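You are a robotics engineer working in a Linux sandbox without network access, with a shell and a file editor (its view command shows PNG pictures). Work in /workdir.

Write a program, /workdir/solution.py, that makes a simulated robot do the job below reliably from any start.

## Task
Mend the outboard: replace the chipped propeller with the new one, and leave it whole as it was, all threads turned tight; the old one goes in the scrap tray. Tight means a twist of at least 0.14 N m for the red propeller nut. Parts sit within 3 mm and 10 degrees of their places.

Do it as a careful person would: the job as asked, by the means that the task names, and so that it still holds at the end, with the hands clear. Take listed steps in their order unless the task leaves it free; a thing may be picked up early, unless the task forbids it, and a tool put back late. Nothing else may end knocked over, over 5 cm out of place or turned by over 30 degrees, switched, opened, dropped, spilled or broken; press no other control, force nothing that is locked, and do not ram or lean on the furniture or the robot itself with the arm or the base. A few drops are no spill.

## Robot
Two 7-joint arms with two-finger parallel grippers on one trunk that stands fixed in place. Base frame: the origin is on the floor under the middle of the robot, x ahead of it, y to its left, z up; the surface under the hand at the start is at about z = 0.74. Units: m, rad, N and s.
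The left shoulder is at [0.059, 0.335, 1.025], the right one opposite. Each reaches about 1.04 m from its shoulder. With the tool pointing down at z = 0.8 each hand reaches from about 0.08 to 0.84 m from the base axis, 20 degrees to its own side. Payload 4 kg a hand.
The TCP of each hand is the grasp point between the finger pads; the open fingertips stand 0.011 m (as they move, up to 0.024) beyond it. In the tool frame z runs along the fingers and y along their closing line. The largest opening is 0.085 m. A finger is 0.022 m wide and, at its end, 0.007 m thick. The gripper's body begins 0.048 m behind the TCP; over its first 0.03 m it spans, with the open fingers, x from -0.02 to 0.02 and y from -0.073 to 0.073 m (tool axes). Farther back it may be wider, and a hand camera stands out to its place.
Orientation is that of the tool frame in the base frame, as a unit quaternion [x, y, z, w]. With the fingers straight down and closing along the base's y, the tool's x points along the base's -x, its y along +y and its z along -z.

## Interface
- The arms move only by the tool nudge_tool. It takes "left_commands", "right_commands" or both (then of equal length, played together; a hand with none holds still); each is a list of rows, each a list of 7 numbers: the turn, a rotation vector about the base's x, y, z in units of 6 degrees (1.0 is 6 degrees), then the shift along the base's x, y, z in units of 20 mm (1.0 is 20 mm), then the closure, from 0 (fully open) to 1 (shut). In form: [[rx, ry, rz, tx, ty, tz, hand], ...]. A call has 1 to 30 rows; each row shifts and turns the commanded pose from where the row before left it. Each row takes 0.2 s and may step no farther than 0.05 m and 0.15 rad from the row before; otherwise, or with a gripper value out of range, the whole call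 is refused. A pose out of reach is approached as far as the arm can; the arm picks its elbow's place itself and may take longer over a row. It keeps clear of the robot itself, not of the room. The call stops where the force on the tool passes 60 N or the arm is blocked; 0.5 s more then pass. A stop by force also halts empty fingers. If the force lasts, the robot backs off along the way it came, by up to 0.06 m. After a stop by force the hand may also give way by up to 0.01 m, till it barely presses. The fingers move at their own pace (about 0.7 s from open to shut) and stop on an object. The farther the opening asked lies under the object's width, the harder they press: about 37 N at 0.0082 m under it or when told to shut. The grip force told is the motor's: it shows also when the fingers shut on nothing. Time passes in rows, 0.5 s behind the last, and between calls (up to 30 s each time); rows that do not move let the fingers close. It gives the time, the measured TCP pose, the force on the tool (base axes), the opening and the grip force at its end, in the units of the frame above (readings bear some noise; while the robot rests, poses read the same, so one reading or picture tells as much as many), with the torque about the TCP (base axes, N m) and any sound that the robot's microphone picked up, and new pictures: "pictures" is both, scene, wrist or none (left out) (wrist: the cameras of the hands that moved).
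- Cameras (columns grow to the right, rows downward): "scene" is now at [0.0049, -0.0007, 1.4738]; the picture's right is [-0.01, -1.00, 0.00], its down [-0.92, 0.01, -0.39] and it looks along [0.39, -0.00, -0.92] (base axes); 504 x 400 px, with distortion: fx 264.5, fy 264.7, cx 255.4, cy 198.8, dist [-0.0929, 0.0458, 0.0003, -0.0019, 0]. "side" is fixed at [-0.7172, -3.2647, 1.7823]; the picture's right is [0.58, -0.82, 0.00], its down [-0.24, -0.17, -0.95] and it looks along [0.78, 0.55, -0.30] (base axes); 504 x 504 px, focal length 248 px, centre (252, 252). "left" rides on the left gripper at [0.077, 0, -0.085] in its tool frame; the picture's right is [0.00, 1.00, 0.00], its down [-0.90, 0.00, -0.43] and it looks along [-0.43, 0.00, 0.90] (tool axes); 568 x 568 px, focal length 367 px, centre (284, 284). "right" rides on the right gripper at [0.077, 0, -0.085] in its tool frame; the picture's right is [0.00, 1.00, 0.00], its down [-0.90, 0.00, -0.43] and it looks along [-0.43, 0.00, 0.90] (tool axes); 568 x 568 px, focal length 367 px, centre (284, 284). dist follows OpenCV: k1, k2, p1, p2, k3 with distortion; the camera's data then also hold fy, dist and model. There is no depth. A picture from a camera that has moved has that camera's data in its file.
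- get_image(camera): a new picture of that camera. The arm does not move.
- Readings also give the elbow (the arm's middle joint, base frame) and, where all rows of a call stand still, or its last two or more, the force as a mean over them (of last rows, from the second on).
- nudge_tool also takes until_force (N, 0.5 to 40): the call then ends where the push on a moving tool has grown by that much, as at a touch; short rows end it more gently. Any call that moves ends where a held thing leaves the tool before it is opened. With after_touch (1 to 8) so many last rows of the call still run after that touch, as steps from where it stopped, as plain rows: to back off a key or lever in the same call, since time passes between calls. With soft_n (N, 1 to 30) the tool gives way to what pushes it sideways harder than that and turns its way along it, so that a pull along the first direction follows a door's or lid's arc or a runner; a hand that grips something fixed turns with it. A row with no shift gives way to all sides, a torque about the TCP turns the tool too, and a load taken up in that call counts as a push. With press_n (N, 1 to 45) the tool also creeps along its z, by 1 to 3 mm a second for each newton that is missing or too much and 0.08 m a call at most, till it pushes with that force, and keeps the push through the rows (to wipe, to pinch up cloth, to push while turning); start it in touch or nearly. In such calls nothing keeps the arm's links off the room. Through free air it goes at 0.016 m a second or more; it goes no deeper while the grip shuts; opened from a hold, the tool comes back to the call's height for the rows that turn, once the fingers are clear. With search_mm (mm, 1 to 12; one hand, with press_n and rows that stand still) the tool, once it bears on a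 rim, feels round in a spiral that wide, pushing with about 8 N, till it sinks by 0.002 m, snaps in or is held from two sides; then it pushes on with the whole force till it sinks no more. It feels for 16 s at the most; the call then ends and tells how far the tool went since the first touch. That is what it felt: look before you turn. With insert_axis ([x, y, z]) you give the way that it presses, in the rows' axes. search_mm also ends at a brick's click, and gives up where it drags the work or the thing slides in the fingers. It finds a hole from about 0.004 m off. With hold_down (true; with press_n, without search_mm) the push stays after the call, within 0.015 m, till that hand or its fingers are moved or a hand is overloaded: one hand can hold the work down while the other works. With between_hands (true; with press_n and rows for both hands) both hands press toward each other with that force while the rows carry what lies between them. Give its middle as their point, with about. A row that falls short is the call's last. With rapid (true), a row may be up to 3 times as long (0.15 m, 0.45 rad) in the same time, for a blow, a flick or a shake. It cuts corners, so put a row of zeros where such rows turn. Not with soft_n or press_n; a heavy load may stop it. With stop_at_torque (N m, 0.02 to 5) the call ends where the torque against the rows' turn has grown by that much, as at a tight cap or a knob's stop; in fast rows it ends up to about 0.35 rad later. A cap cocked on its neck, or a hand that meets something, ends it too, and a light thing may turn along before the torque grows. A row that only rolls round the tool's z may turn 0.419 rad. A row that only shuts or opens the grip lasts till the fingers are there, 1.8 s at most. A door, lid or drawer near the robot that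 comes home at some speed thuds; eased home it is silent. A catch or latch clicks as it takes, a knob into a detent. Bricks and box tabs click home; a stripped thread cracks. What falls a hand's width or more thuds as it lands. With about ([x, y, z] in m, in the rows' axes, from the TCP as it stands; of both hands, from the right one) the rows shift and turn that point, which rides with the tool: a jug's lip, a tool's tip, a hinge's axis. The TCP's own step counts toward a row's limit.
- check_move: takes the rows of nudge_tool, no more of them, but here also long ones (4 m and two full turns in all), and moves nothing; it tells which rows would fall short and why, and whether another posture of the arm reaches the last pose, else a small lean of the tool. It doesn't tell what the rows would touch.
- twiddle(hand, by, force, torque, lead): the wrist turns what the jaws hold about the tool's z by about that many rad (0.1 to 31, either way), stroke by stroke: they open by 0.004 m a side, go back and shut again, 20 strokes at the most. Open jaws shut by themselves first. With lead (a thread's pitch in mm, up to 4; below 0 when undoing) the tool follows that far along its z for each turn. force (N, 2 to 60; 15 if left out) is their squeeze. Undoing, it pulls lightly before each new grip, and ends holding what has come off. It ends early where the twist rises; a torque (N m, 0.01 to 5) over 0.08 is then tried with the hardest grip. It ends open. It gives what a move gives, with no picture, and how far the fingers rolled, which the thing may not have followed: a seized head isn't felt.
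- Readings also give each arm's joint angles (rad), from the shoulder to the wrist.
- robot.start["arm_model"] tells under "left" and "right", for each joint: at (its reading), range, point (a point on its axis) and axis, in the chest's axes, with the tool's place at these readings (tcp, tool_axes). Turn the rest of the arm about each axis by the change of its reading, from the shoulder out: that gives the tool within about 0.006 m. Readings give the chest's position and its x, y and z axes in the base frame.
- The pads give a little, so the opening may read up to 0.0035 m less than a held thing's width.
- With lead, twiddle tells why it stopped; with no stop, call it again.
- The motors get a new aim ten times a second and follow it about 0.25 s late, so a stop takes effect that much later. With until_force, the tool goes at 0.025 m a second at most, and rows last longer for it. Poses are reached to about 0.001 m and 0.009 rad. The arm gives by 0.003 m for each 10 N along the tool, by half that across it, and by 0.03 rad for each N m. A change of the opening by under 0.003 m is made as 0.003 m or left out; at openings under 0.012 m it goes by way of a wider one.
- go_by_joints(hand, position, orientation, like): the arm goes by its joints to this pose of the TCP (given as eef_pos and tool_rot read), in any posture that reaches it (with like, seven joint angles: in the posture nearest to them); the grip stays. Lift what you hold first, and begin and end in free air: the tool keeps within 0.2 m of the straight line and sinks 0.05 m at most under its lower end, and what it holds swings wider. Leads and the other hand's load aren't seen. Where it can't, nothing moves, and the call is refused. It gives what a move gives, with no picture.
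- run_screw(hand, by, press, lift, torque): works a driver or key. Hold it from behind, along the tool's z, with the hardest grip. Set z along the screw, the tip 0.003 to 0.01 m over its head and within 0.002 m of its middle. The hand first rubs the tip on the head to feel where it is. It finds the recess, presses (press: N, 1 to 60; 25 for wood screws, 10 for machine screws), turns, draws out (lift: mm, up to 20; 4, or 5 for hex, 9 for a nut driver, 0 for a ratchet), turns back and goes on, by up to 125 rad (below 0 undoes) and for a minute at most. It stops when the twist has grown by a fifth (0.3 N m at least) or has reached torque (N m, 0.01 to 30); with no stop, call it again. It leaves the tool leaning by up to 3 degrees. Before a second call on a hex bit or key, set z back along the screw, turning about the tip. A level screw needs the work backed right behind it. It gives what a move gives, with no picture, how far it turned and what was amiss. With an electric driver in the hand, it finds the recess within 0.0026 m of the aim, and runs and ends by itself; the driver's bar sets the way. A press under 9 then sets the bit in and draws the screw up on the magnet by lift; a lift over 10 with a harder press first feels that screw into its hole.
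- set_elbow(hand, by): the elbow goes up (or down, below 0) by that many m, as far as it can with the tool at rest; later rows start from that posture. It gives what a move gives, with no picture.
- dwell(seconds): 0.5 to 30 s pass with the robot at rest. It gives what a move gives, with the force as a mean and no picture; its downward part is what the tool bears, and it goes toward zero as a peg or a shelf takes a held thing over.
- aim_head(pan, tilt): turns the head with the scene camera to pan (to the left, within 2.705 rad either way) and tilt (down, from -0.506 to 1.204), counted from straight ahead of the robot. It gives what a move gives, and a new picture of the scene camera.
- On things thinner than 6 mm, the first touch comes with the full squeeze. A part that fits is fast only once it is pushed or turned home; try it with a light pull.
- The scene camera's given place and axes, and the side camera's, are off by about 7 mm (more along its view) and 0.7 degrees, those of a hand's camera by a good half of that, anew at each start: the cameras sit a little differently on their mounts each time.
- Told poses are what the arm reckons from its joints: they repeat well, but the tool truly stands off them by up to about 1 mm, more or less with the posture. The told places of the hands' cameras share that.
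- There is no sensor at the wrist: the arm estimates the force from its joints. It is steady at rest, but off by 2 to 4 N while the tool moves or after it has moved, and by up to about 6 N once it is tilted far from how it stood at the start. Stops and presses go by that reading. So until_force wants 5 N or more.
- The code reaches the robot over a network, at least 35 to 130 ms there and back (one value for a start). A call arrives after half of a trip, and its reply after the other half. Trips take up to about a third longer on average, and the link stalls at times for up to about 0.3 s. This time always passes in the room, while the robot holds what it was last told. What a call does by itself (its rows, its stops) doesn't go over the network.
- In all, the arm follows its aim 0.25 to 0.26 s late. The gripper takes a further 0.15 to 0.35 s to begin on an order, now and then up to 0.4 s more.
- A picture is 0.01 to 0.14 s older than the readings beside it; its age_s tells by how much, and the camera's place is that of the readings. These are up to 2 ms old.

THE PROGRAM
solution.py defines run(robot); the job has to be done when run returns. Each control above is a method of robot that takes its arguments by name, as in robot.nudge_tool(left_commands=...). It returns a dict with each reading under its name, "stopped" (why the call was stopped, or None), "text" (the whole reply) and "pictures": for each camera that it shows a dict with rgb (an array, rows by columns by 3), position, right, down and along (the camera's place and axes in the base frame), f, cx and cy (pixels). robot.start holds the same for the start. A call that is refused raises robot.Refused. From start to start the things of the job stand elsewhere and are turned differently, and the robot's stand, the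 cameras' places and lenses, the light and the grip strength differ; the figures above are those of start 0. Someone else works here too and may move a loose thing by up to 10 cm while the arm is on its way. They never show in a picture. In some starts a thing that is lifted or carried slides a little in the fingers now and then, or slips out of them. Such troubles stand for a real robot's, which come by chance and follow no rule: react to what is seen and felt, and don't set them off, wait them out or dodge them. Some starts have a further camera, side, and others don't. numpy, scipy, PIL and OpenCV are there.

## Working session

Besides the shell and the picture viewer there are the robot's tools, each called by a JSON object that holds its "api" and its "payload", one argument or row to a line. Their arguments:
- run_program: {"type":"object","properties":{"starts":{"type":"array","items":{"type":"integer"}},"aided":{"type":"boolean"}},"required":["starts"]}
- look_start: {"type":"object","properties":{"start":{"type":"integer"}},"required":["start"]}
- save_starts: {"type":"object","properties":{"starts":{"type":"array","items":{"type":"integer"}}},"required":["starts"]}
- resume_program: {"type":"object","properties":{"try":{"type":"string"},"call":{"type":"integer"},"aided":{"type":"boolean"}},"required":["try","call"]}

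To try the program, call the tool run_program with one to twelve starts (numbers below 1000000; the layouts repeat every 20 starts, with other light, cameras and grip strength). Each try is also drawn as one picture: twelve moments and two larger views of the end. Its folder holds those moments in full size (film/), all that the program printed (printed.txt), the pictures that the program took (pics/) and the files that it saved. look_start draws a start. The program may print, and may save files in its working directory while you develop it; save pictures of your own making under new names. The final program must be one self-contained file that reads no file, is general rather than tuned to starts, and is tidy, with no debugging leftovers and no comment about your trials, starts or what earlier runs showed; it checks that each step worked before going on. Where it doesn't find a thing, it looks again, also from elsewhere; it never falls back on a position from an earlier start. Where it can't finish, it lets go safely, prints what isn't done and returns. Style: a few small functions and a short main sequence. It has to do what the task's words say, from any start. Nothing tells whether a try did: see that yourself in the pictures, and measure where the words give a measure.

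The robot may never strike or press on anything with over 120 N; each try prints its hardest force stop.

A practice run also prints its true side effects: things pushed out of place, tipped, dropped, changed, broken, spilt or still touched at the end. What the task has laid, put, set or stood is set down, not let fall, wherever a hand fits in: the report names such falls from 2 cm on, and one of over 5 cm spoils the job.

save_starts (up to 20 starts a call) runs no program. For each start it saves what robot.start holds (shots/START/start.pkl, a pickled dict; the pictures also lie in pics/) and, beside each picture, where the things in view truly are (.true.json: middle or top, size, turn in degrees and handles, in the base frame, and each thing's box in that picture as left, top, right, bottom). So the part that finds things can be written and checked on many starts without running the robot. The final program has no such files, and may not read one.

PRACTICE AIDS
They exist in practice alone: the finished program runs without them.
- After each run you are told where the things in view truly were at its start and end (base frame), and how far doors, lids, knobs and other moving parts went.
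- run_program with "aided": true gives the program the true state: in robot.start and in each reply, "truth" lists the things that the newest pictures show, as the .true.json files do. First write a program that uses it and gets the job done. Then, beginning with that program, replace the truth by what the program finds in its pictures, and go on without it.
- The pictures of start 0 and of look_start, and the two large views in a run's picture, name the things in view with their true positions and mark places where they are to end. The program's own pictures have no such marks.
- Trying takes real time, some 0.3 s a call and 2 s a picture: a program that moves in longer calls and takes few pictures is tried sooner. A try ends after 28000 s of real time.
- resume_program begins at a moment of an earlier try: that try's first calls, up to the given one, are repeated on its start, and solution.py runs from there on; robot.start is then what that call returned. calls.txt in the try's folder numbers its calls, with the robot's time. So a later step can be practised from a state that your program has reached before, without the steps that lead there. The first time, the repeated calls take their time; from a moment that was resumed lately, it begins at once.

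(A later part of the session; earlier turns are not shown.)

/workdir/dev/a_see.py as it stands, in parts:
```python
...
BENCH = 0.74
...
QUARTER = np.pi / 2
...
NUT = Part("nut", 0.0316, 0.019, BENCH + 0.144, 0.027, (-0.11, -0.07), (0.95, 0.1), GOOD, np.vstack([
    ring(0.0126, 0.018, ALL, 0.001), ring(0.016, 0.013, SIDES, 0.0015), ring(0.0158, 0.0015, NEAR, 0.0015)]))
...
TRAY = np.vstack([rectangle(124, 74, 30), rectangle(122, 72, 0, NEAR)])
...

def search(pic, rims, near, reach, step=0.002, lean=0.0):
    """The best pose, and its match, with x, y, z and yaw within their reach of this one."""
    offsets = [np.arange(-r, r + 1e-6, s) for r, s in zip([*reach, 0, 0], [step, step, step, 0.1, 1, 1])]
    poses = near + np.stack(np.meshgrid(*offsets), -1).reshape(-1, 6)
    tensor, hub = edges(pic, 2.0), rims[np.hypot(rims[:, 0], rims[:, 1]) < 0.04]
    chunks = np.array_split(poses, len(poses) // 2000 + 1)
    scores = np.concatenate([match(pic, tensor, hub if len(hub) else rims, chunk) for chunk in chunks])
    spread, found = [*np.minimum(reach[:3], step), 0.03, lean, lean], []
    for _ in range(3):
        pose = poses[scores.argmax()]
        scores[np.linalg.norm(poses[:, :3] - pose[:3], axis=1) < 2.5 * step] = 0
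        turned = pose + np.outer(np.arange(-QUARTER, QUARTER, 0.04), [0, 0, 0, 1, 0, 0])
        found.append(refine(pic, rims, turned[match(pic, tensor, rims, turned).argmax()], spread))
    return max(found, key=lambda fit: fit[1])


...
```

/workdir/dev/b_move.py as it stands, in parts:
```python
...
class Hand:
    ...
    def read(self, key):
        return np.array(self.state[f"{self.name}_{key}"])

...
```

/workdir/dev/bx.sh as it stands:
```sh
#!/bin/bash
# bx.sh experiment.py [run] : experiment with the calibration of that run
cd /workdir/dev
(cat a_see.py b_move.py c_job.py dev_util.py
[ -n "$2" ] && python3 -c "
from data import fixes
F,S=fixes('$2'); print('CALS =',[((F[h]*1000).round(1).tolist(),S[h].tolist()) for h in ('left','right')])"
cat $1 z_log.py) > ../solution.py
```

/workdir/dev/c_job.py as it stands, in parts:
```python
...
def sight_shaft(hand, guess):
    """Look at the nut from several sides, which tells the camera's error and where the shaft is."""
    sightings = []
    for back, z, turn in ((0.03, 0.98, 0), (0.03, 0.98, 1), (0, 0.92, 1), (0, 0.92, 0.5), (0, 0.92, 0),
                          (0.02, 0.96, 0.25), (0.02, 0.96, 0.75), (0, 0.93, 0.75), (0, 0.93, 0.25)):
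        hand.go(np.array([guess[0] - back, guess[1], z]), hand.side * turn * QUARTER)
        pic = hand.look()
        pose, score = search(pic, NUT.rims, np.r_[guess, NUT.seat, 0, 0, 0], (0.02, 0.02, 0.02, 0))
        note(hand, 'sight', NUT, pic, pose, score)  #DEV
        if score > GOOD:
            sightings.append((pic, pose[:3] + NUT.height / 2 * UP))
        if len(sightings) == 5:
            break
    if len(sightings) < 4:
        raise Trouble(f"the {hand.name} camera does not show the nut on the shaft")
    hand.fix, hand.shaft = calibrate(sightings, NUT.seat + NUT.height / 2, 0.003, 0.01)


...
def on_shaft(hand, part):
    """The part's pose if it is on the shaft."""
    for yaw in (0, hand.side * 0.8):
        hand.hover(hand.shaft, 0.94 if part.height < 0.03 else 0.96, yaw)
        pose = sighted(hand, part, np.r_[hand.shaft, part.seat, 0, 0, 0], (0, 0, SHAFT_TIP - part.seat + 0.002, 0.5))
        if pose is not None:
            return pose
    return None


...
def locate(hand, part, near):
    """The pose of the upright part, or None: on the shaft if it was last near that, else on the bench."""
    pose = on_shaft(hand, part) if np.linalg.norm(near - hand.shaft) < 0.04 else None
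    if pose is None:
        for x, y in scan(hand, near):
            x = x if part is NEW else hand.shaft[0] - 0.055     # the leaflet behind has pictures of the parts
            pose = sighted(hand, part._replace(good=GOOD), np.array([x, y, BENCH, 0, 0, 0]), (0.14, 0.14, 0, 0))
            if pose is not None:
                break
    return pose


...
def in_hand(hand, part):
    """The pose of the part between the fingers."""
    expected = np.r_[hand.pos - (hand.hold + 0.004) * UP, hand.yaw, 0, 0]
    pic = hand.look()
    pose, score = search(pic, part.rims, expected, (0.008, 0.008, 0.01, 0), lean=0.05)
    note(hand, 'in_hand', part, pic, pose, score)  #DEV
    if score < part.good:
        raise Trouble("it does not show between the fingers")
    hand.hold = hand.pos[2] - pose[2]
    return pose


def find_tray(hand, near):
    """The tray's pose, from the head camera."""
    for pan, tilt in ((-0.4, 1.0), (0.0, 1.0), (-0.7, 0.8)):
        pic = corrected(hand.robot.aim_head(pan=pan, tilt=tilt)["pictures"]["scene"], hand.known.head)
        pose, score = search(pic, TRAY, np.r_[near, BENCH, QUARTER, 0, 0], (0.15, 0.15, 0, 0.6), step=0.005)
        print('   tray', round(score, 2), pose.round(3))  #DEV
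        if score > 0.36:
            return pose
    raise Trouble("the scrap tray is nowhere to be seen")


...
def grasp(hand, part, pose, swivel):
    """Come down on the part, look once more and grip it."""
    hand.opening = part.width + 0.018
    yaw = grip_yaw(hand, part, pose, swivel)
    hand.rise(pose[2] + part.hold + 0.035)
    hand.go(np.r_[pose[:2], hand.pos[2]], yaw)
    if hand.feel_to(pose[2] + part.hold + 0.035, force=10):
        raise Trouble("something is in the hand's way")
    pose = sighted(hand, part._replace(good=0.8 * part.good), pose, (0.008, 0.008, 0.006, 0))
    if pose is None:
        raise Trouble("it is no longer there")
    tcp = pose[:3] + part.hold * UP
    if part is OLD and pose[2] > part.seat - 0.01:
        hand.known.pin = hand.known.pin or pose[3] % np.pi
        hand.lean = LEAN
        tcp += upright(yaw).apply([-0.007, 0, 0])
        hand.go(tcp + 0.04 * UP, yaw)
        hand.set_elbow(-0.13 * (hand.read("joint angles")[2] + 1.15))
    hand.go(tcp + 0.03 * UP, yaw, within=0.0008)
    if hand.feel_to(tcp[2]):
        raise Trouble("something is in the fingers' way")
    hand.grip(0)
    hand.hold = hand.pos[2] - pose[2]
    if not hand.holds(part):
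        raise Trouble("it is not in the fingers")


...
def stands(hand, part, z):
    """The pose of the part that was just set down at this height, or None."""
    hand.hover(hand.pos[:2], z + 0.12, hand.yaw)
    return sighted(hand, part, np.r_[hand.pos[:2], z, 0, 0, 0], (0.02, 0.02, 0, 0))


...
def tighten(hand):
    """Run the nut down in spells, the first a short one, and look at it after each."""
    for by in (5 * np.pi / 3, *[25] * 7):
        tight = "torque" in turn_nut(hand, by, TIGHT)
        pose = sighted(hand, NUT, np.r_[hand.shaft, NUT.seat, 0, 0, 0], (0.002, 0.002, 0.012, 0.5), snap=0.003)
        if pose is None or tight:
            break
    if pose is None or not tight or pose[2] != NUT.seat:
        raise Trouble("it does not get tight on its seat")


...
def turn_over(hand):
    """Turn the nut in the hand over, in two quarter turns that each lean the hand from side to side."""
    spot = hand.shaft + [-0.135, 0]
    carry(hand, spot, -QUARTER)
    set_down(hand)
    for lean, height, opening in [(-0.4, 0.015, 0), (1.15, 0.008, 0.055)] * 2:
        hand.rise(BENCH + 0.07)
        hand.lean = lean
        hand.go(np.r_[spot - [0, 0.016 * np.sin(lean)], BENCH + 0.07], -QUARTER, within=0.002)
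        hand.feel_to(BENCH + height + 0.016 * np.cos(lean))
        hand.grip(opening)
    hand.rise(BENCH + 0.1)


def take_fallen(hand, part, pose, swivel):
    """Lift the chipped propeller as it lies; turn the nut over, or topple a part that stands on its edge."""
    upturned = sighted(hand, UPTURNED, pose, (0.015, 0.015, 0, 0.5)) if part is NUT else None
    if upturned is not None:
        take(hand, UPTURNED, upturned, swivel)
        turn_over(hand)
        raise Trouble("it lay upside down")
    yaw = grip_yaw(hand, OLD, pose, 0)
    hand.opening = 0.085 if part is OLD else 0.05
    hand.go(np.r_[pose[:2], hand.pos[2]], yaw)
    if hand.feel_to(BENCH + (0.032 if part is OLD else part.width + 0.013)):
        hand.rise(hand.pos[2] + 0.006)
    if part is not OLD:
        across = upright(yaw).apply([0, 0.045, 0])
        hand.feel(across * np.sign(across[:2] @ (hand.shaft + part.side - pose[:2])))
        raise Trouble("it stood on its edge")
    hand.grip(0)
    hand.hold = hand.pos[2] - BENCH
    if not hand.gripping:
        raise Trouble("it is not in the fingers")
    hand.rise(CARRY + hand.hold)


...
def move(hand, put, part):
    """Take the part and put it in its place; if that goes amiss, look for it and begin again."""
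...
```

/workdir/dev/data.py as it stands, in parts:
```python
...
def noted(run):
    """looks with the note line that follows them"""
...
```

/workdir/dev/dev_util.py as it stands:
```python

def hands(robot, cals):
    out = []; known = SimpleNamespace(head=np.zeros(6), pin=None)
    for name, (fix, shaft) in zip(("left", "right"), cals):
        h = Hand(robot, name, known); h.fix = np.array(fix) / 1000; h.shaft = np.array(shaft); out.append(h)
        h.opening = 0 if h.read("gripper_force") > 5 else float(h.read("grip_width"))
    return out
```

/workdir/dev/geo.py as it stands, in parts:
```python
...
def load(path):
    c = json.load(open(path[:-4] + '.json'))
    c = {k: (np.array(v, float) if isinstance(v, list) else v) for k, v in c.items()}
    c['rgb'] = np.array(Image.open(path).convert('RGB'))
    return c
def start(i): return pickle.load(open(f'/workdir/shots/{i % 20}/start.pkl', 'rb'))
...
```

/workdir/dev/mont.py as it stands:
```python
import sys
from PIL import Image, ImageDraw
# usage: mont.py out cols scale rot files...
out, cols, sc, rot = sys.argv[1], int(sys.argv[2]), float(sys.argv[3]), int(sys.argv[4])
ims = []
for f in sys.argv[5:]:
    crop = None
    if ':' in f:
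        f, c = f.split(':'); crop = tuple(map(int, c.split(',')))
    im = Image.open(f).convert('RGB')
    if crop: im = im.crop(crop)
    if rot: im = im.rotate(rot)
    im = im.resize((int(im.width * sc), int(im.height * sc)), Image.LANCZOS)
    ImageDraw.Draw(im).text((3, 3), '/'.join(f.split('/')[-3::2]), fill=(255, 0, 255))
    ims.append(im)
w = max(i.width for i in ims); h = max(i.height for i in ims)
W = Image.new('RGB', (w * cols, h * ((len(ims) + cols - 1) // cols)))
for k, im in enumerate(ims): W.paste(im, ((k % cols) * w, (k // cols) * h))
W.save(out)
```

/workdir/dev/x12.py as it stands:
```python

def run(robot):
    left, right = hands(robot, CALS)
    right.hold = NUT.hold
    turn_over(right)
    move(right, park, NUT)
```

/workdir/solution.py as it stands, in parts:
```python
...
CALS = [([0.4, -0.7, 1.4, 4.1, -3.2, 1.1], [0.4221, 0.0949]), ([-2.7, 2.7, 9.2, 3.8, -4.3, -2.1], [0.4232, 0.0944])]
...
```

View /workdir/runs/062_start301/film.png

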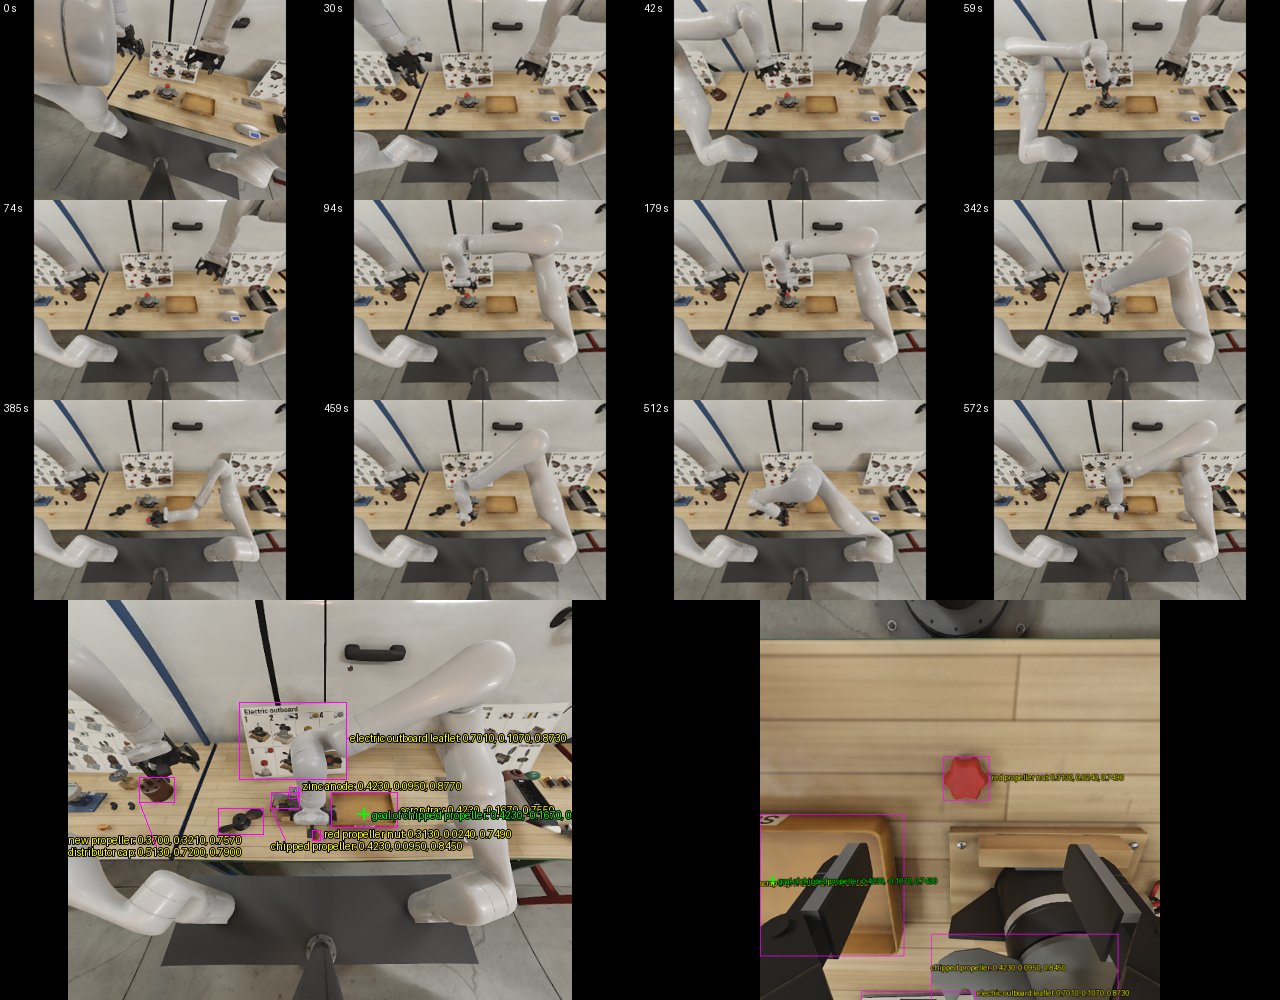

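```bash
cd /workdir/dev && for s in 300 303 310; do grep -h "come off its thread" -A2 ../runs/061_start$s/log.txt | cut -c1-110 | head -3; done
cat > t22.py <<'EOF'
import sys; sys.path.insert(0,'/workdir/dev')
from data import *
from a_see import *
from multiprocessing import Pool
def one(r):
    out=[]
    for p in noted(r):
        if p['part']!='nut' or p['what'] not in ('locate','stands','sight') or 'propnut' not in p['T']: continue
        t=p['T']['propnut'][0]
        if p['what']=='sight':
            if len([o for o in out if o[0]=='sight'])>=4: continue
            pose,s=search(p,NUT.rims,np.r_[t[:2]+0.005,NUT.seat,0.52,0,0],(0.02,0.02,0.02,0))
        else:
            pose,s=search(p,NUT.rims,np.r_[t[:2]+0.011,BENCH,0.52,0,0],(0.14,0.14,0,0) if p['what']=='locate' else (0.02,0.02,0,0))
        out.append((p['what'],round(float(s),2),round(float(np.linalg.norm(pose[:2]-t[:2])*1000),1)))
    return r,out
with Pool(2) as P:
    for r,o in P.map(one,[f'061_start{s}' for s in range(300,312)]+[f'051_start{s}' for s in (26,29,35,79)]): print(r,o)
EOF
time python3 t22.py; ./bx.sh x12.py 061_start303
```

```text
#62 t315 twiddle r {'by': -25, 'force': 30, 'lead': -1.5, 'torque': 0.6} [0.4231, -0.0553, 0.9232] [69.6 -0.4 
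#63 t316 nudge_t r {'until_force': 12} [0.4232, -0.0552, 0.921] [69.6 -0.4  0.7] F [0.0, 0.3, 0.4] w 0.0315 42
#64 t317 nudge_t r  [0.4229, -0.0553, 0.9361] [69.6 -0.1  0.1] F [0.0, -1.3, 0.5] w 0.0315 41.4 E 1.3149  
#59 t308 twiddle r {'by': -25, 'force': 30, 'lead': -1.5, 'torque': 0.6} [0.6229, -0.0056, 0.9241] [18.4 -0.6 
#60 t309 nudge_t r {'until_force': 12} [0.6228, -0.0056, 0.9209] [18.4 -0.6  0.1] F [-1.1, 0.2, 0.0] w 0.0317 
#61 t310 nudge_t r  [0.6224, -0.0052, 0.9362] [18.5  0.   0. ] F [-0.8, 1.1, -0.6] w 0.0317 42.6 E 1.2599  
#61 t313 twiddle r {'by': -25, 'force': 30, 'lead': -1.5, 'torque': 0.6} [0.4732, -0.1043, 0.9242] [58.6 -0.7 
#62 t314 nudge_t r {'until_force': 12} [0.4736, -0.1041, 0.9205] [58.6 -0.7 -0.1] F [-1.1, 0.1, 1.4] w 0.0317 
#63 t315 nudge_t r  [0.4731, -0.1041, 0.9367] [58.6  0.1  0.1] F [-1.1, 1.7, 0.5] w 0.0317 34.5 E 1.315  
061_start300 [('sight', 0.38, 12.9), ('sight', 0.31, 15.8), ('sight', 0.3, 28.4), ('sight', 0.33, 21.5), ('stands', 0.56, 0.6), ('locate', 0.33, 106.2)]
061_start301 [('sight', 0.31, 3.3), ('sight', 0.31, 14.9), ('sight', 0.32, 19.1), ('sight', 0.41, 7.8), ('stands', 0.51, 1.4), ('locate', 0.28, 162.2)]
061_start302 [('sight', 0.35, 37.0), ('sight', 0.3, 15.0), ('sight', 0.29, 17.0), ('sight', 0.56, 1.3), ('stands', 0.28, 3.4), ('locate', 0.33, 106.1)]
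061_start303 [('sight', 0.59, 2.4), ('sight', 0.31, 12.5), ('sight', 0.31, 16.6), ('sight', 0.54, 1.4), ('stands', 0.56, 1.3), ('locate', 0.36, 2.5)]
061_start304 [('sight', 0.32, 22.3), ('sight', 0.34, 14.7), ('sight', 0.29, 17.6), ('sight', 0.31, 22.6), ('stands', 0.42, 0.4), ('locate', 0.29, 132.9)]
061_start305 [('sight', 0.63, 1.8), ('sight', 0.3, 14.9), ('sight', 0.31, 19.7), ('sight', 0.33, 20.6), ('stands', 0.55, 1.3), ('locate', 0.29, 162.1)]
061_start306 [('sight', 0.33, 18.4), ('sight', 0.32, 11.0), ('sight', 0.31, 14.6), ('sight', 0.56, 2.1), ('stands', 0.49, 1.3), ('locate', 0.29, 131.9)]
061_start307 [('sight', 0.33, 1.0), ('sight', 0.32, 15.4), ('sight', 0.3, 12.7), ('sight', 0.55, 1.6), ('locate', 0.35, 107.1), ('stands', 0.56, 1.1), ('locate', 0.33, 105.3)]
061_start308 [('sight', 0.52, 3.8), ('sight', 0.32, 14.5), ('sight', 0.3, 18.8), ('sight', 0.3, 21.3), ('stands', 0.49, 1.3), ('locate', 0.27, 105.5)]
061_start309 [('sight', 0.3, 1.7), ('sight', 0.33, 16.3), ('sight', 0.37, 7.8), ('sight', 0.51, 2.4), ('stands', 0.54, 1.2), ('locate', 0.33, 108.3)]
061_start310 [('sight', 0.33, 0.2), ('sight', 0.3, 4.8), ('sight', 0.31, 17.9), ('sight', 0.31, 20.7), ('stands', 0.54, 0.8), ('locate', 0.34, 107.8)]
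061_start311 [('sight', 0.32, 19.4), ('sight', 0.32, 14.7), ('sight', 0.27, 10.3), ('sight', 0.42, 6.1), ('stands', 0.49, 0.4), ('locate', 0.33, 106.7)]
051_start26 [('sight', 0.55, 5.9), ('sight', 0.31, 19.7), ('sight', 0.32, 18.1), ('sight', 0.32, 21.3), ('stands', 0.57, 0.6), ('locate', 0.34, 107.0)]
051_start29 [('sight', 0.33, 21.7), ('sight', 0.31, 14.2), ('sight', 0.32, 18.2), ('sight', 0.33, 22.8), ('stands', 0.52, 0.3), ('locate', 0.29, 138.7)]
051_start35 [('sight', 0.46, 6.4), ('sight', 0.3, 12.1), ('sight', 0.32, 16.3), ('sight', 0.31, 19.1), ('stands', 0.55, 2.1), ('locate', 0.31, 105.5), ('locate', 0.3, 4.9)]
051_start79 [('sight', 0.31, 17.7), ('sight', 0.44, 3.7), ('sight', 0.3, 16.1), ('sight', 0.31, 17.4), ('stands', 0.52, 0.4), ('locate', 0.32, 107.9)]
real	1m16.443s
user	2m3.380s
sys	0m13.297s
```

```bash
cd /workdir/dev && python3 - <<'EOF'
import re
def sub(f, a, b):
    s = open(f).read()
    assert s.count(a) == 1, (f, a, s.count(a))
    open(f, 'w').write(s.replace(a, b))
sub('a_see.py', '''def search(pic, rims, near, reach, step=0.002, lean=0.0):
    """The best pose, and its match, with x, y, z and yaw within their reach of this one."""
    offsets = [np.arange(-r, r + 1e-6, s) for r, s in zip([*reach, 0, 0], [step, step, step, 0.1, 1, 1])]
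    poses = near + np.stack(np.meshgrid(*offsets), -1).reshape(-1, 6)''', '''def search(pic, rims, near, reach, step=0.002, yaws=(-0.35, 0, 0.35), lean=0.0):
    """The best pose, and its match, with x, y and z within their reach of this one."""
    offsets = [np.arange(-r, r + 1e-6, step) for r in reach]
    poses = near + np.stack(np.meshgrid(*offsets, yaws, 0, 0), -1).reshape(-1, 6)''')
sub('a_see.py', 'np.minimum(reach[:3], step)', 'np.minimum(reach, step)')
s = open('c_job.py').read()
for a, b in [('(0.02, 0.02, 0.02, 0))', '(0.02, 0.02, 0.02))'), ('part.seat + 0.002, 0.5))', 'part.seat + 0.002))'), ('(0.14, 0.14, 0, 0))', '(0.14, 0.14, 0))'),
             ('(0.008, 0.008, 0.01, 0), lean', '(0.008, 0.008, 0.01), lean'), ('(0.008, 0.008, 0.006, 0))', '(0.008, 0.008, 0.006))'),
             ('(0.02, 0.02, 0, 0))', '(0.02, 0.02, 0))'), ('(0.002, 0.002, 0.012, 0.5)', '(0.002, 0.002, 0.012)'), ('(0.015, 0.015, 0, 0.5)', '(0.015, 0.015, 0)'),
             ('''        pose, score = search(pic, TRAY, np.r_[near, BENCH, QUARTER, 0, 0], (0.15, 0.15, 0, 0.6), step=0.005)''',
              '''        pose, score = search(pic, TRAY, np.r_[near, BENCH, QUARTER, 0, 0], (0.15, 0.15, 0),
                             step=0.005, yaws=np.linspace(-0.6, 0.6, 13))''')]:
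    assert s.count(a) == 1, a
    s = s.replace(a, b)
open('c_job.py', 'w').write(s)
EOF
grep -n "search(\|sighted(" c_job.py | cut -c1-170
cat > t22.py <<'EOF'
import sys; sys.path.insert(0,'/workdir/dev')
from data import *
from a_see import *
from multiprocessing import Pool
def one(r):
    out=[]
    for p in noted(r):
        if p['part']!='nut' or p['what'] not in ('locate','stands','sight','tighten') or 'propnut' not in p['T']: continue
        t=p['T']['propnut'][0]; y=np.radians(p['T']['propnut'][1]+90+30)
        if p['what']=='sight':
            if len([o for o in out if o[0]=='si'])>=5: continue
            pose,s=search(p,NUT.rims,np.r_[t[:2]+0.005,NUT.seat,y,0,0],(0.02,0.02,0.02))
        elif p['what']=='tighten':
            pose,s=search(p,NUT.rims,np.r_[p['shaft'],NUT.seat,y,0,0],(0.002,0.002,0.012))
        else:
            pose,s=search(p,NUT.rims,np.r_[t[:2]+0.011,BENCH,y,0,0],(0.14,0.14,0) if p['what']=='locate' else (0.02,0.02,0))
        out.append((p['what'][:2],round(float(s),2),round(float(np.linalg.norm(pose[:2]-t[:2])*1000),1)))
    return r,' '.join(f'{a}:{b}/{c}' for a,b,c in out)
with Pool(2) as P:
    for r,o in P.map(one,[f'061_start{s}' for s in range(300,312)]+[f'051_start{s}' for s in (26,29,35,79)]): print(r,o)
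EOF
time python3 t22.py; ./bx.sh x12.py 061_start303
```

```text
20:        pose, score = search(pic, NUT.rims, np.r_[guess, NUT.seat, 0, 0, 0], (0.02, 0.02, 0.02))
31:def sighted(hand, part, near, reach, snap=0.0045):
34:    pose, score = search(pic, part.rims, near, reach)
48:        pose = sighted(hand, part, np.r_[hand.shaft, part.seat, 0, 0, 0], (0, 0, SHAFT_TIP - part.seat + 0.002))
74:            pose = sighted(hand, part._replace(good=GOOD), np.array([x, y, BENCH, 0, 0, 0]), (0.14, 0.14, 0))
102:    pose, score = search(pic, part.rims, expected, (0.008, 0.008, 0.01), lean=0.05)
114:        pose, score = search(pic, TRAY, np.r_[near, BENCH, QUARTER, 0, 0], (0.15, 0.15, 0),
143:    pose = sighted(hand, part._replace(good=0.8 * part.good), pose, (0.008, 0.008, 0.006))
220:    return sighted(hand, part, np.r_[hand.pos[:2], z, 0, 0, 0], (0.02, 0.02, 0))
251:        pose = sighted(hand, NUT, np.r_[hand.shaft, NUT.seat, 0, 0, 0], (0.002, 0.002, 0.012), snap=0.003)
315:    upturned = sighted(hand, UPTURNED, pose, (0.015, 0.015, 0)) if part is NUT else None
061_start300 si:0.59/1.0 si:0.46/2.1 si:0.51/0.8 si:0.54/0.8 si:0.55/0.9 st:0.56/0.6 lo:0.58/0.7 ti:0.63/0.4 ti:0.65/0.9 ti:0.64/1.0 ti:0.62/0.7
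061_start301 si:0.59/2.1 si:0.49/1.3 si:0.51/0.8 si:0.56/0.9 si:0.59/0.7 st:0.51/1.4 lo:0.56/0.6 ti:0.62/1.0 ti:0.65/1.0 ti:0.61/1.1 ti:0.62/1.4
061_start302 si:0.59/1.7 si:0.52/2.0 si:0.47/1.1 si:0.56/1.3 si:0.55/1.1 st:0.54/1.2 lo:0.6/1.7 ti:0.64/0.3 ti:0.68/0.7 ti:0.63/0.3 ti:0.67/0.5 ti:0.66/0.6 ti:0.63/0.6
061_start303 si:0.6/1.2 si:0.58/1.1 si:0.54/0.9 si:0.55/1.4 si:0.57/1.2 st:0.55/1.3 lo:0.6/1.9 ti:0.62/1.3 ti:0.62/1.1 ti:0.62/1.0 ti:0.6/0.7
061_start304 si:0.6/0.8 si:0.56/1.3 si:0.55/1.1 si:0.56/0.9 si:0.57/1.1 st:0.53/0.3 lo:0.59/0.6 ti:0.66/0.9 ti:0.64/1.1 ti:0.64/0.9 ti:0.57/1.0
061_start305 si:0.63/1.8 si:0.52/2.0 si:0.48/1.1 si:0.57/1.3 si:0.61/1.2 st:0.55/1.2 lo:0.57/1.4 ti:0.58/0.8 ti:0.63/1.3 ti:0.62/1.5 ti:0.59/1.0
061_start306 si:0.6/2.3 si:0.5/2.1 si:0.52/2.2 si:0.56/2.1 si:0.51/2.3 st:0.5/1.3 lo:0.54/1.2 ti:0.58/1.7 ti:0.59/1.2 ti:0.57/1.5 ti:0.56/1.1
061_start307 si:0.57/1.7 si:0.47/1.9 si:0.51/1.6 si:0.55/1.6 si:0.54/1.2 lo:0.59/1.0 st:0.56/1.1 lo:0.6/0.9 ti:0.65/0.8 ti:0.66/0.6 ti:0.66/0.9 ti:0.61/1.2
061_start308 si:0.58/1.6 si:0.55/1.5 si:0.53/0.8 si:0.53/1.1 si:0.56/0.6 st:0.49/1.3 lo:0.55/1.7 ti:0.63/1.2 ti:0.63/0.8 ti:0.63/0.8 ti:0.62/0.7
061_start309 si:0.59/2.3 si:0.52/2.4 si:0.48/1.2 si:0.57/1.2 si:0.59/1.2 st:0.54/1.2 lo:0.6/0.6 ti:0.62/1.2 ti:0.65/0.9 ti:0.63/1.5 ti:0.61/1.1
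061_start310 si:0.65/1.3 si:0.59/1.1 si:0.55/0.8 si:0.57/0.8 si:0.63/0.7 st:0.54/0.8 lo:0.59/0.4 ti:0.62/0.6 ti:0.66/0.3 ti:0.65/0.6 ti:0.62/1.3
061_start311 si:0.62/0.3 si:0.5/0.6 si:0.46/1.0 si:0.58/1.0 si:0.59/0.9 st:0.49/0.4 lo:0.54/0.6 ti:0.61/1.1 ti:0.65/0.9 ti:0.63/1.2 ti:0.6/0.9
051_start26 si:0.59/3.1 si:0.49/2.1 si:0.51/1.8 si:0.55/1.7 si:0.53/1.8 st:0.57/0.5 lo:0.61/0.9 ti:0.66/1.2 ti:0.65/0.9 ti:0.64/0.8 ti:0.64/0.5
051_start29 si:0.61/1.2 si:0.57/1.2 si:0.51/0.9 si:0.58/0.6 si:0.57/0.7 st:0.52/0.3 lo:0.56/0.7 ti:0.6/0.6 ti:0.61/0.4 ti:0.6/0.4 ti:0.61/0.1
051_start35 si:0.58/0.8 si:0.49/0.8 si:0.49/1.4 si:0.54/1.5 si:0.54/1.2 st:0.55/2.1 lo:0.58/1.0 lo:0.61/1.4 ti:0.58/2.1 ti:0.65/1.4 ti:0.64/1.6 ti:0.59/1.8
051_start79 si:0.59/0.4 si:0.55/0.2 si:0.48/0.5 si:0.51/1.0 si:0.55/0.6 st:0.52/0.4 lo:0.54/1.1 ti:0.62/1.1 ti:0.63/0.8 ti:0.63/1.1 ti:0.6/1.2
real	2m38.713s
user	4m27.173s
sys	0m30.440s
```

{"api": "resume_program", "payload": {
  "try": "061_start303",
  "call": 61,
  "aided": true
}}

```text
start 303: the program ran to its end; ended at 567 s after 103 calls; force stops 0; side effects: none; picture: runs/063_start303/film.png
truly, at the start (base frame, m): new propeller middle [0.564, 0.236, 0.757], turned -41.0 degrees; zinc anode middle [0.623, -0.005, 0.877], turned -90.0 degrees; red propeller nut middle [0.623, -0.005, 0.893], turned -90.0 degrees; chipped propeller middle [0.623, -0.005, 0.845], turned -90.0 degrees; scrap tray top [0.623, -0.267, 0.743], turned 90.0 degrees; scrap tray middle [0.623, -0.267, 0.755], turned -90.0 degrees
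truly, at the end (base frame, m): new propeller middle [0.564, 0.236, 0.757], turned -41.0 degrees; zinc anode middle [0.623, -0.005, 0.877], turned -90.0 degrees; red propeller nut middle [0.513, -0.074, 0.749], turned -91.0 degrees; chipped propeller middle [0.623, -0.005, 0.845], turned -90.0 degrees; scrap tray top [0.623, -0.267, 0.743], turned 90.0 degrees; scrap tray middle [0.623, -0.267, 0.755], turned -90.0 degrees; electric outboard leaflet middle [0.839, -0.098, 0.873], turned -88.0 degrees; distributor cap middle [0.713, 0.62, 0.79], turned -90.0 degrees
The nut: it lay upside down.
```

```bash
cd /workdir/dev && ./bx.sh x12.py 061_start300
```

```text
(no output)
```

{"api": "resume_program", "payload": {
  "try": "061_start300",
  "call": 64,
  "aided": true
}}

```text
start 300: the program ran to its end; ended at 371 s after 18 calls; force stops 0; side effects: none; picture: runs/064_start300/film.png
truly, at the start (base frame, m): new propeller middle [0.459, 0.179, 0.757], turned 160.0 degrees; zinc anode middle [0.423, -0.055, 0.877], turned -90.0 degrees; red propeller nut middle [0.423, -0.055, 0.893], turned -90.0 degrees; chipped propeller middle [0.423, -0.055, 0.845], turned -90.0 degrees; scrap tray top [0.423, -0.317, 0.743], turned 90.0 degrees; scrap tray middle [0.423, -0.317, 0.755], turned -90.0 degrees
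truly, at the end (base frame, m): new propeller middle [0.459, 0.179, 0.757], turned 160.0 degrees; zinc anode middle [0.423, -0.055, 0.877], turned -90.0 degrees; red propeller nut middle [0.32, -0.15, 0.754], turned -41.0 degrees; chipped propeller middle [0.423, -0.055, 0.845], turned -90.0 degrees; scrap tray top [0.423, -0.317, 0.743], turned 90.0 degrees; scrap tray middle [0.423, -0.317, 0.755], turned -90.0 degrees; distributor cap middle [0.513, 0.57, 0.79], turned -90.0 degrees; electric outboard leaflet middle [0.681, -0.001, 0.873], turned -87.0 degrees
Traceback (most recent call last):
  File "solution.py", line 896, in run
  File "solution.py", line 866, in run
  File "solution.py", line 774, in turn_over
  File "solution.py", line 365, in go
  File "solution.py", line 355, in glide
  File "solution.py", line 340, in play
<run_path>.Trouble: it has slipped from the fingers
```

```bash
cd /workdir/dev && ./bx.sh x12.py 061_start310
```

```text
(no output)
```

{"api": "resume_program", "payload": {
  "try": "061_start310",
  "call": 63,
  "aided": true
}}

```text
start 310: the program ran to its end; ended at 575 s after 107 calls; force stops 0; side effects: none; picture: runs/065_start310/film.png
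truly, at the start (base frame, m): new propeller middle [0.562, 0.213, 0.757], turned 18.0 degrees; brass thrust washer middle [0.473, -0.105, 0.866], turned -90.0 degrees; zinc anode middle [0.473, -0.105, 0.877], turned -90.0 degrees; red propeller nut middle [0.473, -0.105, 0.893], turned -90.0 degrees; chipped propeller middle [0.473, -0.105, 0.845], turned -90.0 degrees; scrap tray top [0.473, -0.367, 0.743], turned 90.0 degrees; scrap tray middle [0.473, -0.367, 0.755], turned -90.0 degrees; electric outboard leaflet middle [0.726, -0.161, 0.873], turned -90.0 degrees
truly, at the end (base frame, m): new propeller middle [0.562, 0.213, 0.757], turned 18.0 degrees; brass thrust washer middle [0.473, -0.105, 0.866], turned -90.0 degrees; zinc anode middle [0.473, -0.105, 0.877], turned -90.0 degrees; red propeller nut middle [0.363, -0.175, 0.749], turned -90.0 degrees; chipped propeller middle [0.473, -0.105, 0.845], turned -90.0 degrees; scrap tray top [0.473, -0.367, 0.743], turned 90.0 degrees; scrap tray middle [0.473, -0.367, 0.755], turned -90.0 degrees; electric outboard leaflet middle [0.726, -0.161, 0.873], turned -90.0 degrees; distributor cap middle [0.563, 0.52, 0.79], turned -90.0 degrees
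The nut: it lay upside down.
```

```bash
cd /workdir && cut -c1-260 runs/064_start300/log.txt | sed 's/STOP stopped in row/STOP/' | head -19; python3 dev/mont.py m0.png 2 1 0 $(ls runs/064_start300/film/* | tail -2); ls runs/064_start300/film/
```

```text
#1 t323 nudge_t r  [0.2883, -0.0553, 0.9359] [-89.8  -0.1   0.1] F [0.8, -0.5, 0.8] w 0.0315 41.7 E 1.4249  
#2 t325 nudge_t r  [0.2884, -0.0549, 0.8116] [-89.8  -0.1   0.1] F [1.6, -1.0, 1.3] w 0.0315 41.8 E 1.3831  
#3 t330 nudge_t r {'until_force': 6} [0.2879, -0.0544, 0.7658] [-89.8  -0.1   0.1] F [0.8, -1.6, 2.9] w 0.0315 42.1 E 1.3588 STOP 25 (right hand): the force on the tool changed by as much as was asked; the commanded pose now  
#4 t332 nudge_t r  [0.288, -0.0544, 0.7658] [-89.8  -0.1   0.1] F [1.1, -1.5, 2.5] w 0.052 0.0 E 1.3588  
#5 t333 nudge_t r  [0.2884, -0.0551, 0.81] [-89.8   0.    0. ] F [-1.8, 1.5, -0.3] w 0.052 0.1 E 1.382  
#6 t335 nudge_t r  [0.2881, -0.0495, 0.81] [-90.1 -22.7   0.2] F [-0.3, 1.8, -0.1] w 0.052 0.1 E 1.3362  
#7 t339 nudge_t r {'until_force': 6} [0.2884, -0.0493, 0.7698] [-90.1 -22.7   0.1] F [-0.4, 0.8, 0.9] w 0.052 0.1 E 1.3129  
#8 t341 nudge_t r  [0.2885, -0.0492, 0.77] [-90.1 -22.7   0.2] F [-0.2, 0.7, 1.2] w 0.032 42.0 E 1.3129  
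#9 t342 nudge_t r  [0.2883, -0.0493, 0.8099] [-89.9 -23.1  -0.3] F [0.3, 0.5, -2.9] w 0.032 41.3 E 1.335  
#10 t348 nudge_t r  [0.2881, -0.0707, 0.8101] [-90.4  65.9  -0.2] F [-0.9, -6.2, 5.3] w 0.032 41.7 E 0.883  
#11 t354 nudge_t r {'until_force': 6} [0.2885, -0.0699, 0.7638] [-89.9  66.2   0.2] F [-2.0, -5.4, 5.6] w 0.032 41.9 E 0.87 STOP 27 (right hand): the force on the tool changed by as much as was asked; the commanded pose now  
#12 t355 nudge_t r  [0.2885, -0.07, 0.7638] [-89.9  66.2   0.2] F [-2.1, -5.5, 5.4] w 0.0553 0.0 E 0.87  
#13 t357 nudge_t r  [0.2882, -0.0706, 0.8098] [-90.6  65.6  -1. ] F [-1.6, -4.3, 5.1] w 0.0553 0.0 E 0.906  
#14 t361 nudge_t r  [0.2883, -0.0481, 0.8096] [-90.1 -22.8  -0.6] F [0.1, 2.3, 0.1] w 0.0553 0.1 E 1.1968  
#15 t365 nudge_t r {'until_force': 6} [0.2881, -0.0486, 0.7701] [-90.1 -22.8  -0.6] F [-1.7, -0.1, -0.2] w 0.0553 0.0 E 1.1719  
#16 t367 nudge_t r  [0.2882, -0.0486, 0.7703] [-90.1 -22.8  -0.6] F [-1.5, 0.1, 0.4] w 0.0345 41.8 E 1.1719  
#17 t368 nudge_t r  [0.2883, -0.0487, 0.8099] [-90.1 -23.3   0. ] F [0.2, 0.5, -0.1] w 0.0345 41.1 E 1.1983  
#18 t371 nudge_t r  [0.2902, -0.0652, 0.8101] [-89.8  45.2   0.2] F [-2.7, -2.5, 2.6] w 0.02 1.3 E 1.036 STOP 12 (right hand): the held thing left the tool; the commanded pose is now the measured one ['right hand out of reach, approached as far 
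Traceback (most recent call last):
00_0s.png
01_12s.png
02_26s.png
03_37s.png
04_51s.png
05_65s.png
06_74s.png
07_86s.png
08_96s.png
09_244s.png
10_333s.png
11_371s.png
```

View /workdir/runs/064_start300/film.png

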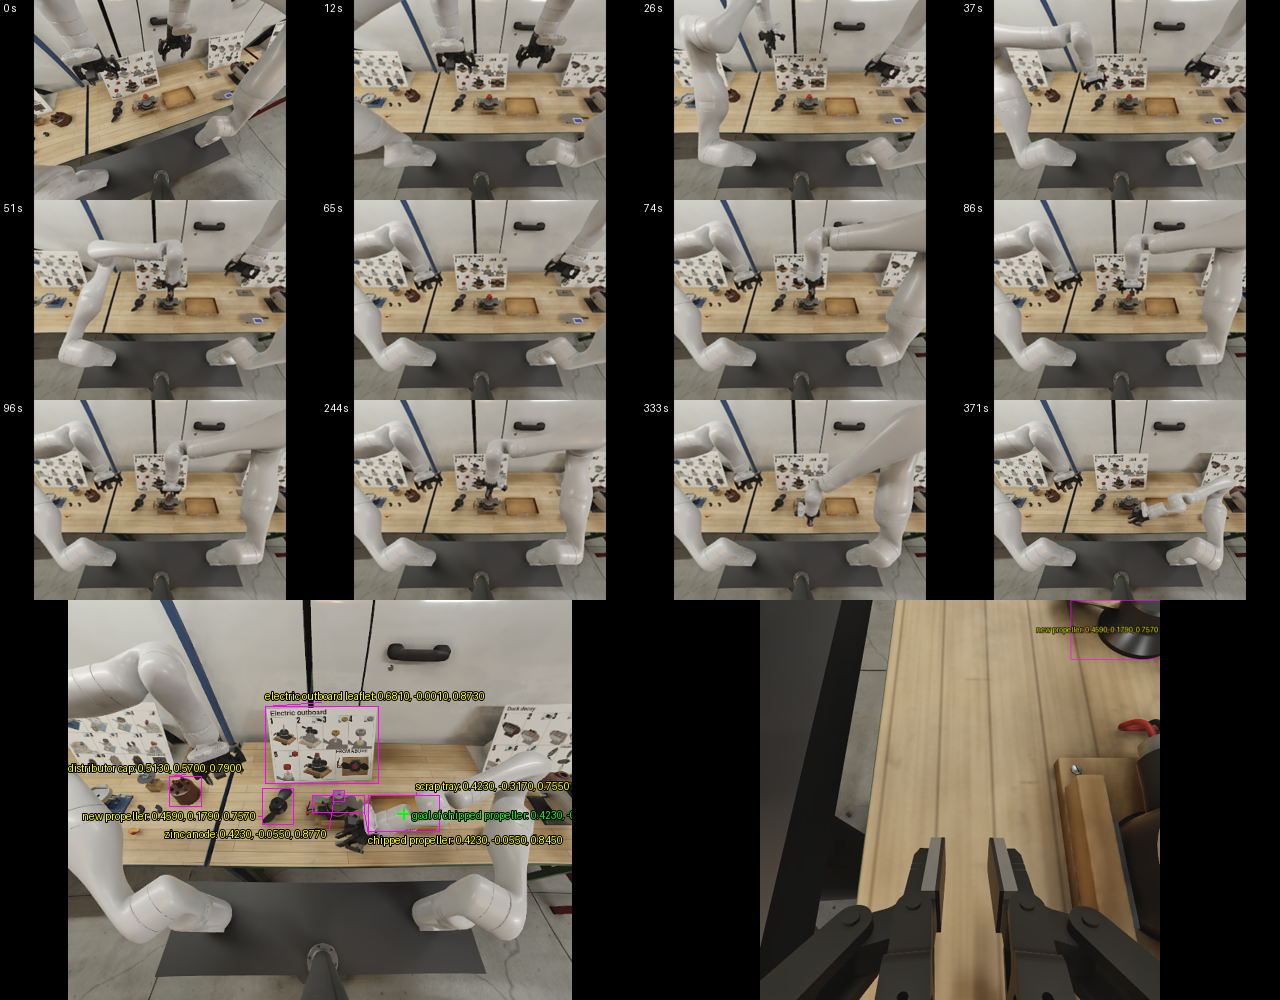

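```bash
cd /workdir && for r in 062_start301 063_start303 064_start300 065_start310; do echo $r; grep -E " 6[56]\.[0-9] +-?[0-9.]+ *\] F| 66\. +-?[0-9.]+ *\] F|reach" runs/$r/log.txt | sed 's/STOP.*commanded pose//' | cut -c1-330 | grep -E "until|reach"; done; python3 - <<'EOF'
import pickle,numpy as np
s=pickle.load(open('/workdir/shots/0/start.pkl','rb'))
m=s['arm_model']['right']
for k in ('range','point'): print(k, np.round(m[k],3).tolist())
EOF
```

```text
062_start301
#11 t361 nudge_t r {'until_force': 6} [0.288, 0.0801, 0.7639] [-90.   66.3  -0.3] F [0.8, -0.6, 2.6] w 0.0317 41.0 E 1.1071  now  
#19 t385 nudge_t r {'until_force': 6} [0.288, 0.0794, 0.7595] [-90.1  66.2   0.1] F [0.6, -0.2, 1.7] w 0.0339 41.4 E 1.0789  now  
#75 t501 nudge_t r {'until_force': 6} [0.2889, 0.0795, 0.763] [-88.7  65.7   1.7] F [1.3, -0.4, 3.0] w 0.0304 41.1 E 1.1398  now  
#83 t526 nudge_t r {'until_force': 6} [0.2882, 0.08, 0.7595] [-90.1  66.5   0.1] F [2.2, 0.1, 1.8] w 0.0346 40.9 E 1.1031  now  
063_start303
#11 t344 nudge_t r {'until_force': 6} [0.4869, -0.0199, 0.7658] [-90.2  66.   -0.3] F [-1.8, 1.8, 1.2] w 0.032 43.1 E 1.021  now  
#19 t368 nudge_t r {'until_force': 6} [0.487, -0.0196, 0.7599] [-89.1  65.8   1. ] F [-0.9, 1.6, 1.0] w 0.0346 43.0 E 1.0189  now  
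#33 t397 nudge_t r  [0.6702, 0.0086, 0.9486] [ 0.2 -0.3 -0. ] F [-0.5, 0.7, 0.1] w 0.085 0.1 E 1.164  ['right hand out of reach, approached as far as the arm can: row 3 (row 3: joint 4 at its end (1 is at the shoulder); short by 0.012 m and 0.0 rad)']
#34 t398 nudge_t r  [0.6692, 0.0153, 0.9482] [-0.  -0.6  0.2] F [0.4, 0.9, 0.2] w 0.085 0.1 E 1.16  ['right hand out of reach, approached as far as the arm can: row 1 (row 1: joint 4 at its end (1 is at the shoulder); short by 0.009 m and 0.0 rad)']
#35 t399 nudge_t r  [0.6681, 0.0196, 0.9482] [-0.  -0.7  0.3] F [0.5, 0.5, 0.4] w 0.085 0.1 E 1.16  ['right hand out of reach, approached as far as the arm can: row 1 (row 1: joint 4 at its end (1 is at the shoulder); short by 0.02 m and 0.0 rad)']
#36 t399 nudge_t r  [0.667, 0.0233, 0.948] [-0.  -0.9  0.5] F [-0.2, 0.2, -0.3] w 0.085 0.1 E 1.1602  ['right hand out of reach, approached as far as the arm can: row 1 (row 1: joint 4 at its end (1 is at the shoulder); short by 0.019 m and 0.0 rad)']
#37 t400 nudge_t r  [0.6666, 0.0263, 0.948] [-0.  -1.   0.5] F [-0.1, 0.4, -0.7] w 0.085 0.1 E 1.1601  ['right hand out of reach, approached as far as the arm can: row 1 (row 1: joint 4 at its end (1 is at the shoulder); short by 0.018 m and 0.0 rad)']
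#73 t494 nudge_t r {'until_force': 6} [0.4866, -0.0191, 0.7654] [-89.4  65.8   1. ] F [-1.1, 1.6, -0.6] w 0.0302 42.2 E 1.007  now  
#81 t518 nudge_t r {'until_force': 6} [0.4869, -0.0193, 0.76] [-89.9  66.2   0.2] F [-2.6, 2.4, 1.0] w 0.0346 43.1 E 0.999  now  
064_start300
#11 t354 nudge_t r {'until_force': 6} [0.2885, -0.0699, 0.7638] [-89.9  66.2   0.2] F [-2.0, -5.4, 5.6] w 0.032 41.9 E 0.87  now  
#18 t371 nudge_t r  [0.2902, -0.0652, 0.8101] [-89.8  45.2   0.2] F [-2.7, -2.5, 2.6] w 0.02 1.3 E 1.036  is now the measured one ['right hand out of reach, approached as far as the arm can: row 11 (row 11: joint 4 at its end (1 is at the shoulder); short by 0.002 m and 0.07 rad)']
065_start310
#11 t349 nudge_t r {'until_force': 6} [0.3373, -0.1194, 0.7644] [-89.6  66.2   0.7] F [3.1, -0.3, 3.3] w 0.032 35.3 E 0.9912  now  
#19 t373 nudge_t r {'until_force': 6} [0.3375, -0.1197, 0.7599] [-89.8  66.    0.3] F [2.0, 1.0, 1.7] w 0.0346 34.4 E 0.99  now  
#77 t503 nudge_t r {'until_force': 6} [0.3372, -0.1193, 0.7643] [-89.4  65.8   0.8] F [2.1, 2.2, 1.6] w 0.0299 34.8 E 0.961  now  
#85 t527 nudge_t r {'until_force': 6} [0.3373, -0.1197, 0.7598] [-89.5  66.    0.1] F [1.7, 2.4, 2.1] w 0.0346 34.4 E 0.9501  now  
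range [[-3.054, 3.054], [-2.199, 2.199], [-3.054, 3.054], [0.035, 2.531], [-3.054, 3.054], [-2.042, 2.042], [-3.054, 3.054]]
point [[0.06, -0.33, -0.128], [0.057, -0.334, 0.0], [0.132, -0.405, 0.183], [0.209, -0.466, 0.37], [0.377, -0.343, 0.37], [0.464, -0.283, 0.369], [0.464, -0.282, 0.201]]
```

```bash
cd /workdir/dev && python3 - <<'EOF'
s = open('c_job.py').read()
a = "    spot = hand.shaft + [-0.135, 0]\n"
assert a in s
s = s.replace(a, "    spot = np.array([hand.shaft[0] - 0.135, max(hand.shaft[1], 0.03)])     # not too near the shoulder\n")
open('c_job.py', 'w').write(s)
EOF
cat > x12.py <<'EOF'

def run(robot):
    left, right = hands(robot, CALS)
    right.hold = NUT.hold
    try:
        turn_over(right)
    except Trouble as t:
        print('test', t)
    move(right, park, NUT)
EOF
./bx.sh x12.py 061_start300
```

```text
(no output)
```

{"api": "resume_program", "payload": {
  "try": "061_start300",
  "call": 64,
  "aided": true
}}

```text
start 300: the program ran to its end; ended at 769 s after 262 calls; force stops 0; side effects: propeller nut on the floor; picture: runs/066_start300/film.png
truly, at the start (base frame, m): new propeller middle [0.459, 0.179, 0.757], turned 160.0 degrees; zinc anode middle [0.423, -0.055, 0.877], turned -90.0 degrees; red propeller nut middle [0.423, -0.055, 0.893], turned -90.0 degrees; chipped propeller middle [0.423, -0.055, 0.845], turned -90.0 degrees; scrap tray top [0.423, -0.317, 0.743], turned 90.0 degrees; scrap tray middle [0.423, -0.317, 0.755], turned -90.0 degrees
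truly, at the end (base frame, m): new propeller middle [0.459, 0.179, 0.757], turned 160.0 degrees; chipped propeller middle [0.423, -0.055, 0.845], turned -90.0 degrees; scrap tray top [0.423, -0.317, 0.743], turned 90.0 degrees; distributor cap middle [0.513, 0.57, 0.79], turned -90.0 degrees; electric outboard leaflet middle [0.681, -0.001, 0.873], turned -87.0 degrees; scrap tray middle [0.423, -0.317, 0.755], turned -90.0 degrees
The nut: it lay upside down.
The nut: the right hand did not get to [0.289 0.031 0.95 ]: None.
The nut: the right hand did not get to [0.289 0.031 0.952]: None.
The nut: the right hand did not get to [0.289 0.032 0.797]: None.
The nut: the right hand did not get to [ 0.313 -0.126  0.936]: None.
The nut: it is nowhere to be seen.
Traceback (most recent call last):
  File "solution.py", line 899, in run
  File "solution.py", line 870, in run
  File "solution.py", line 824, in move
<run_path>.Trouble: the nut did not get to its place
```

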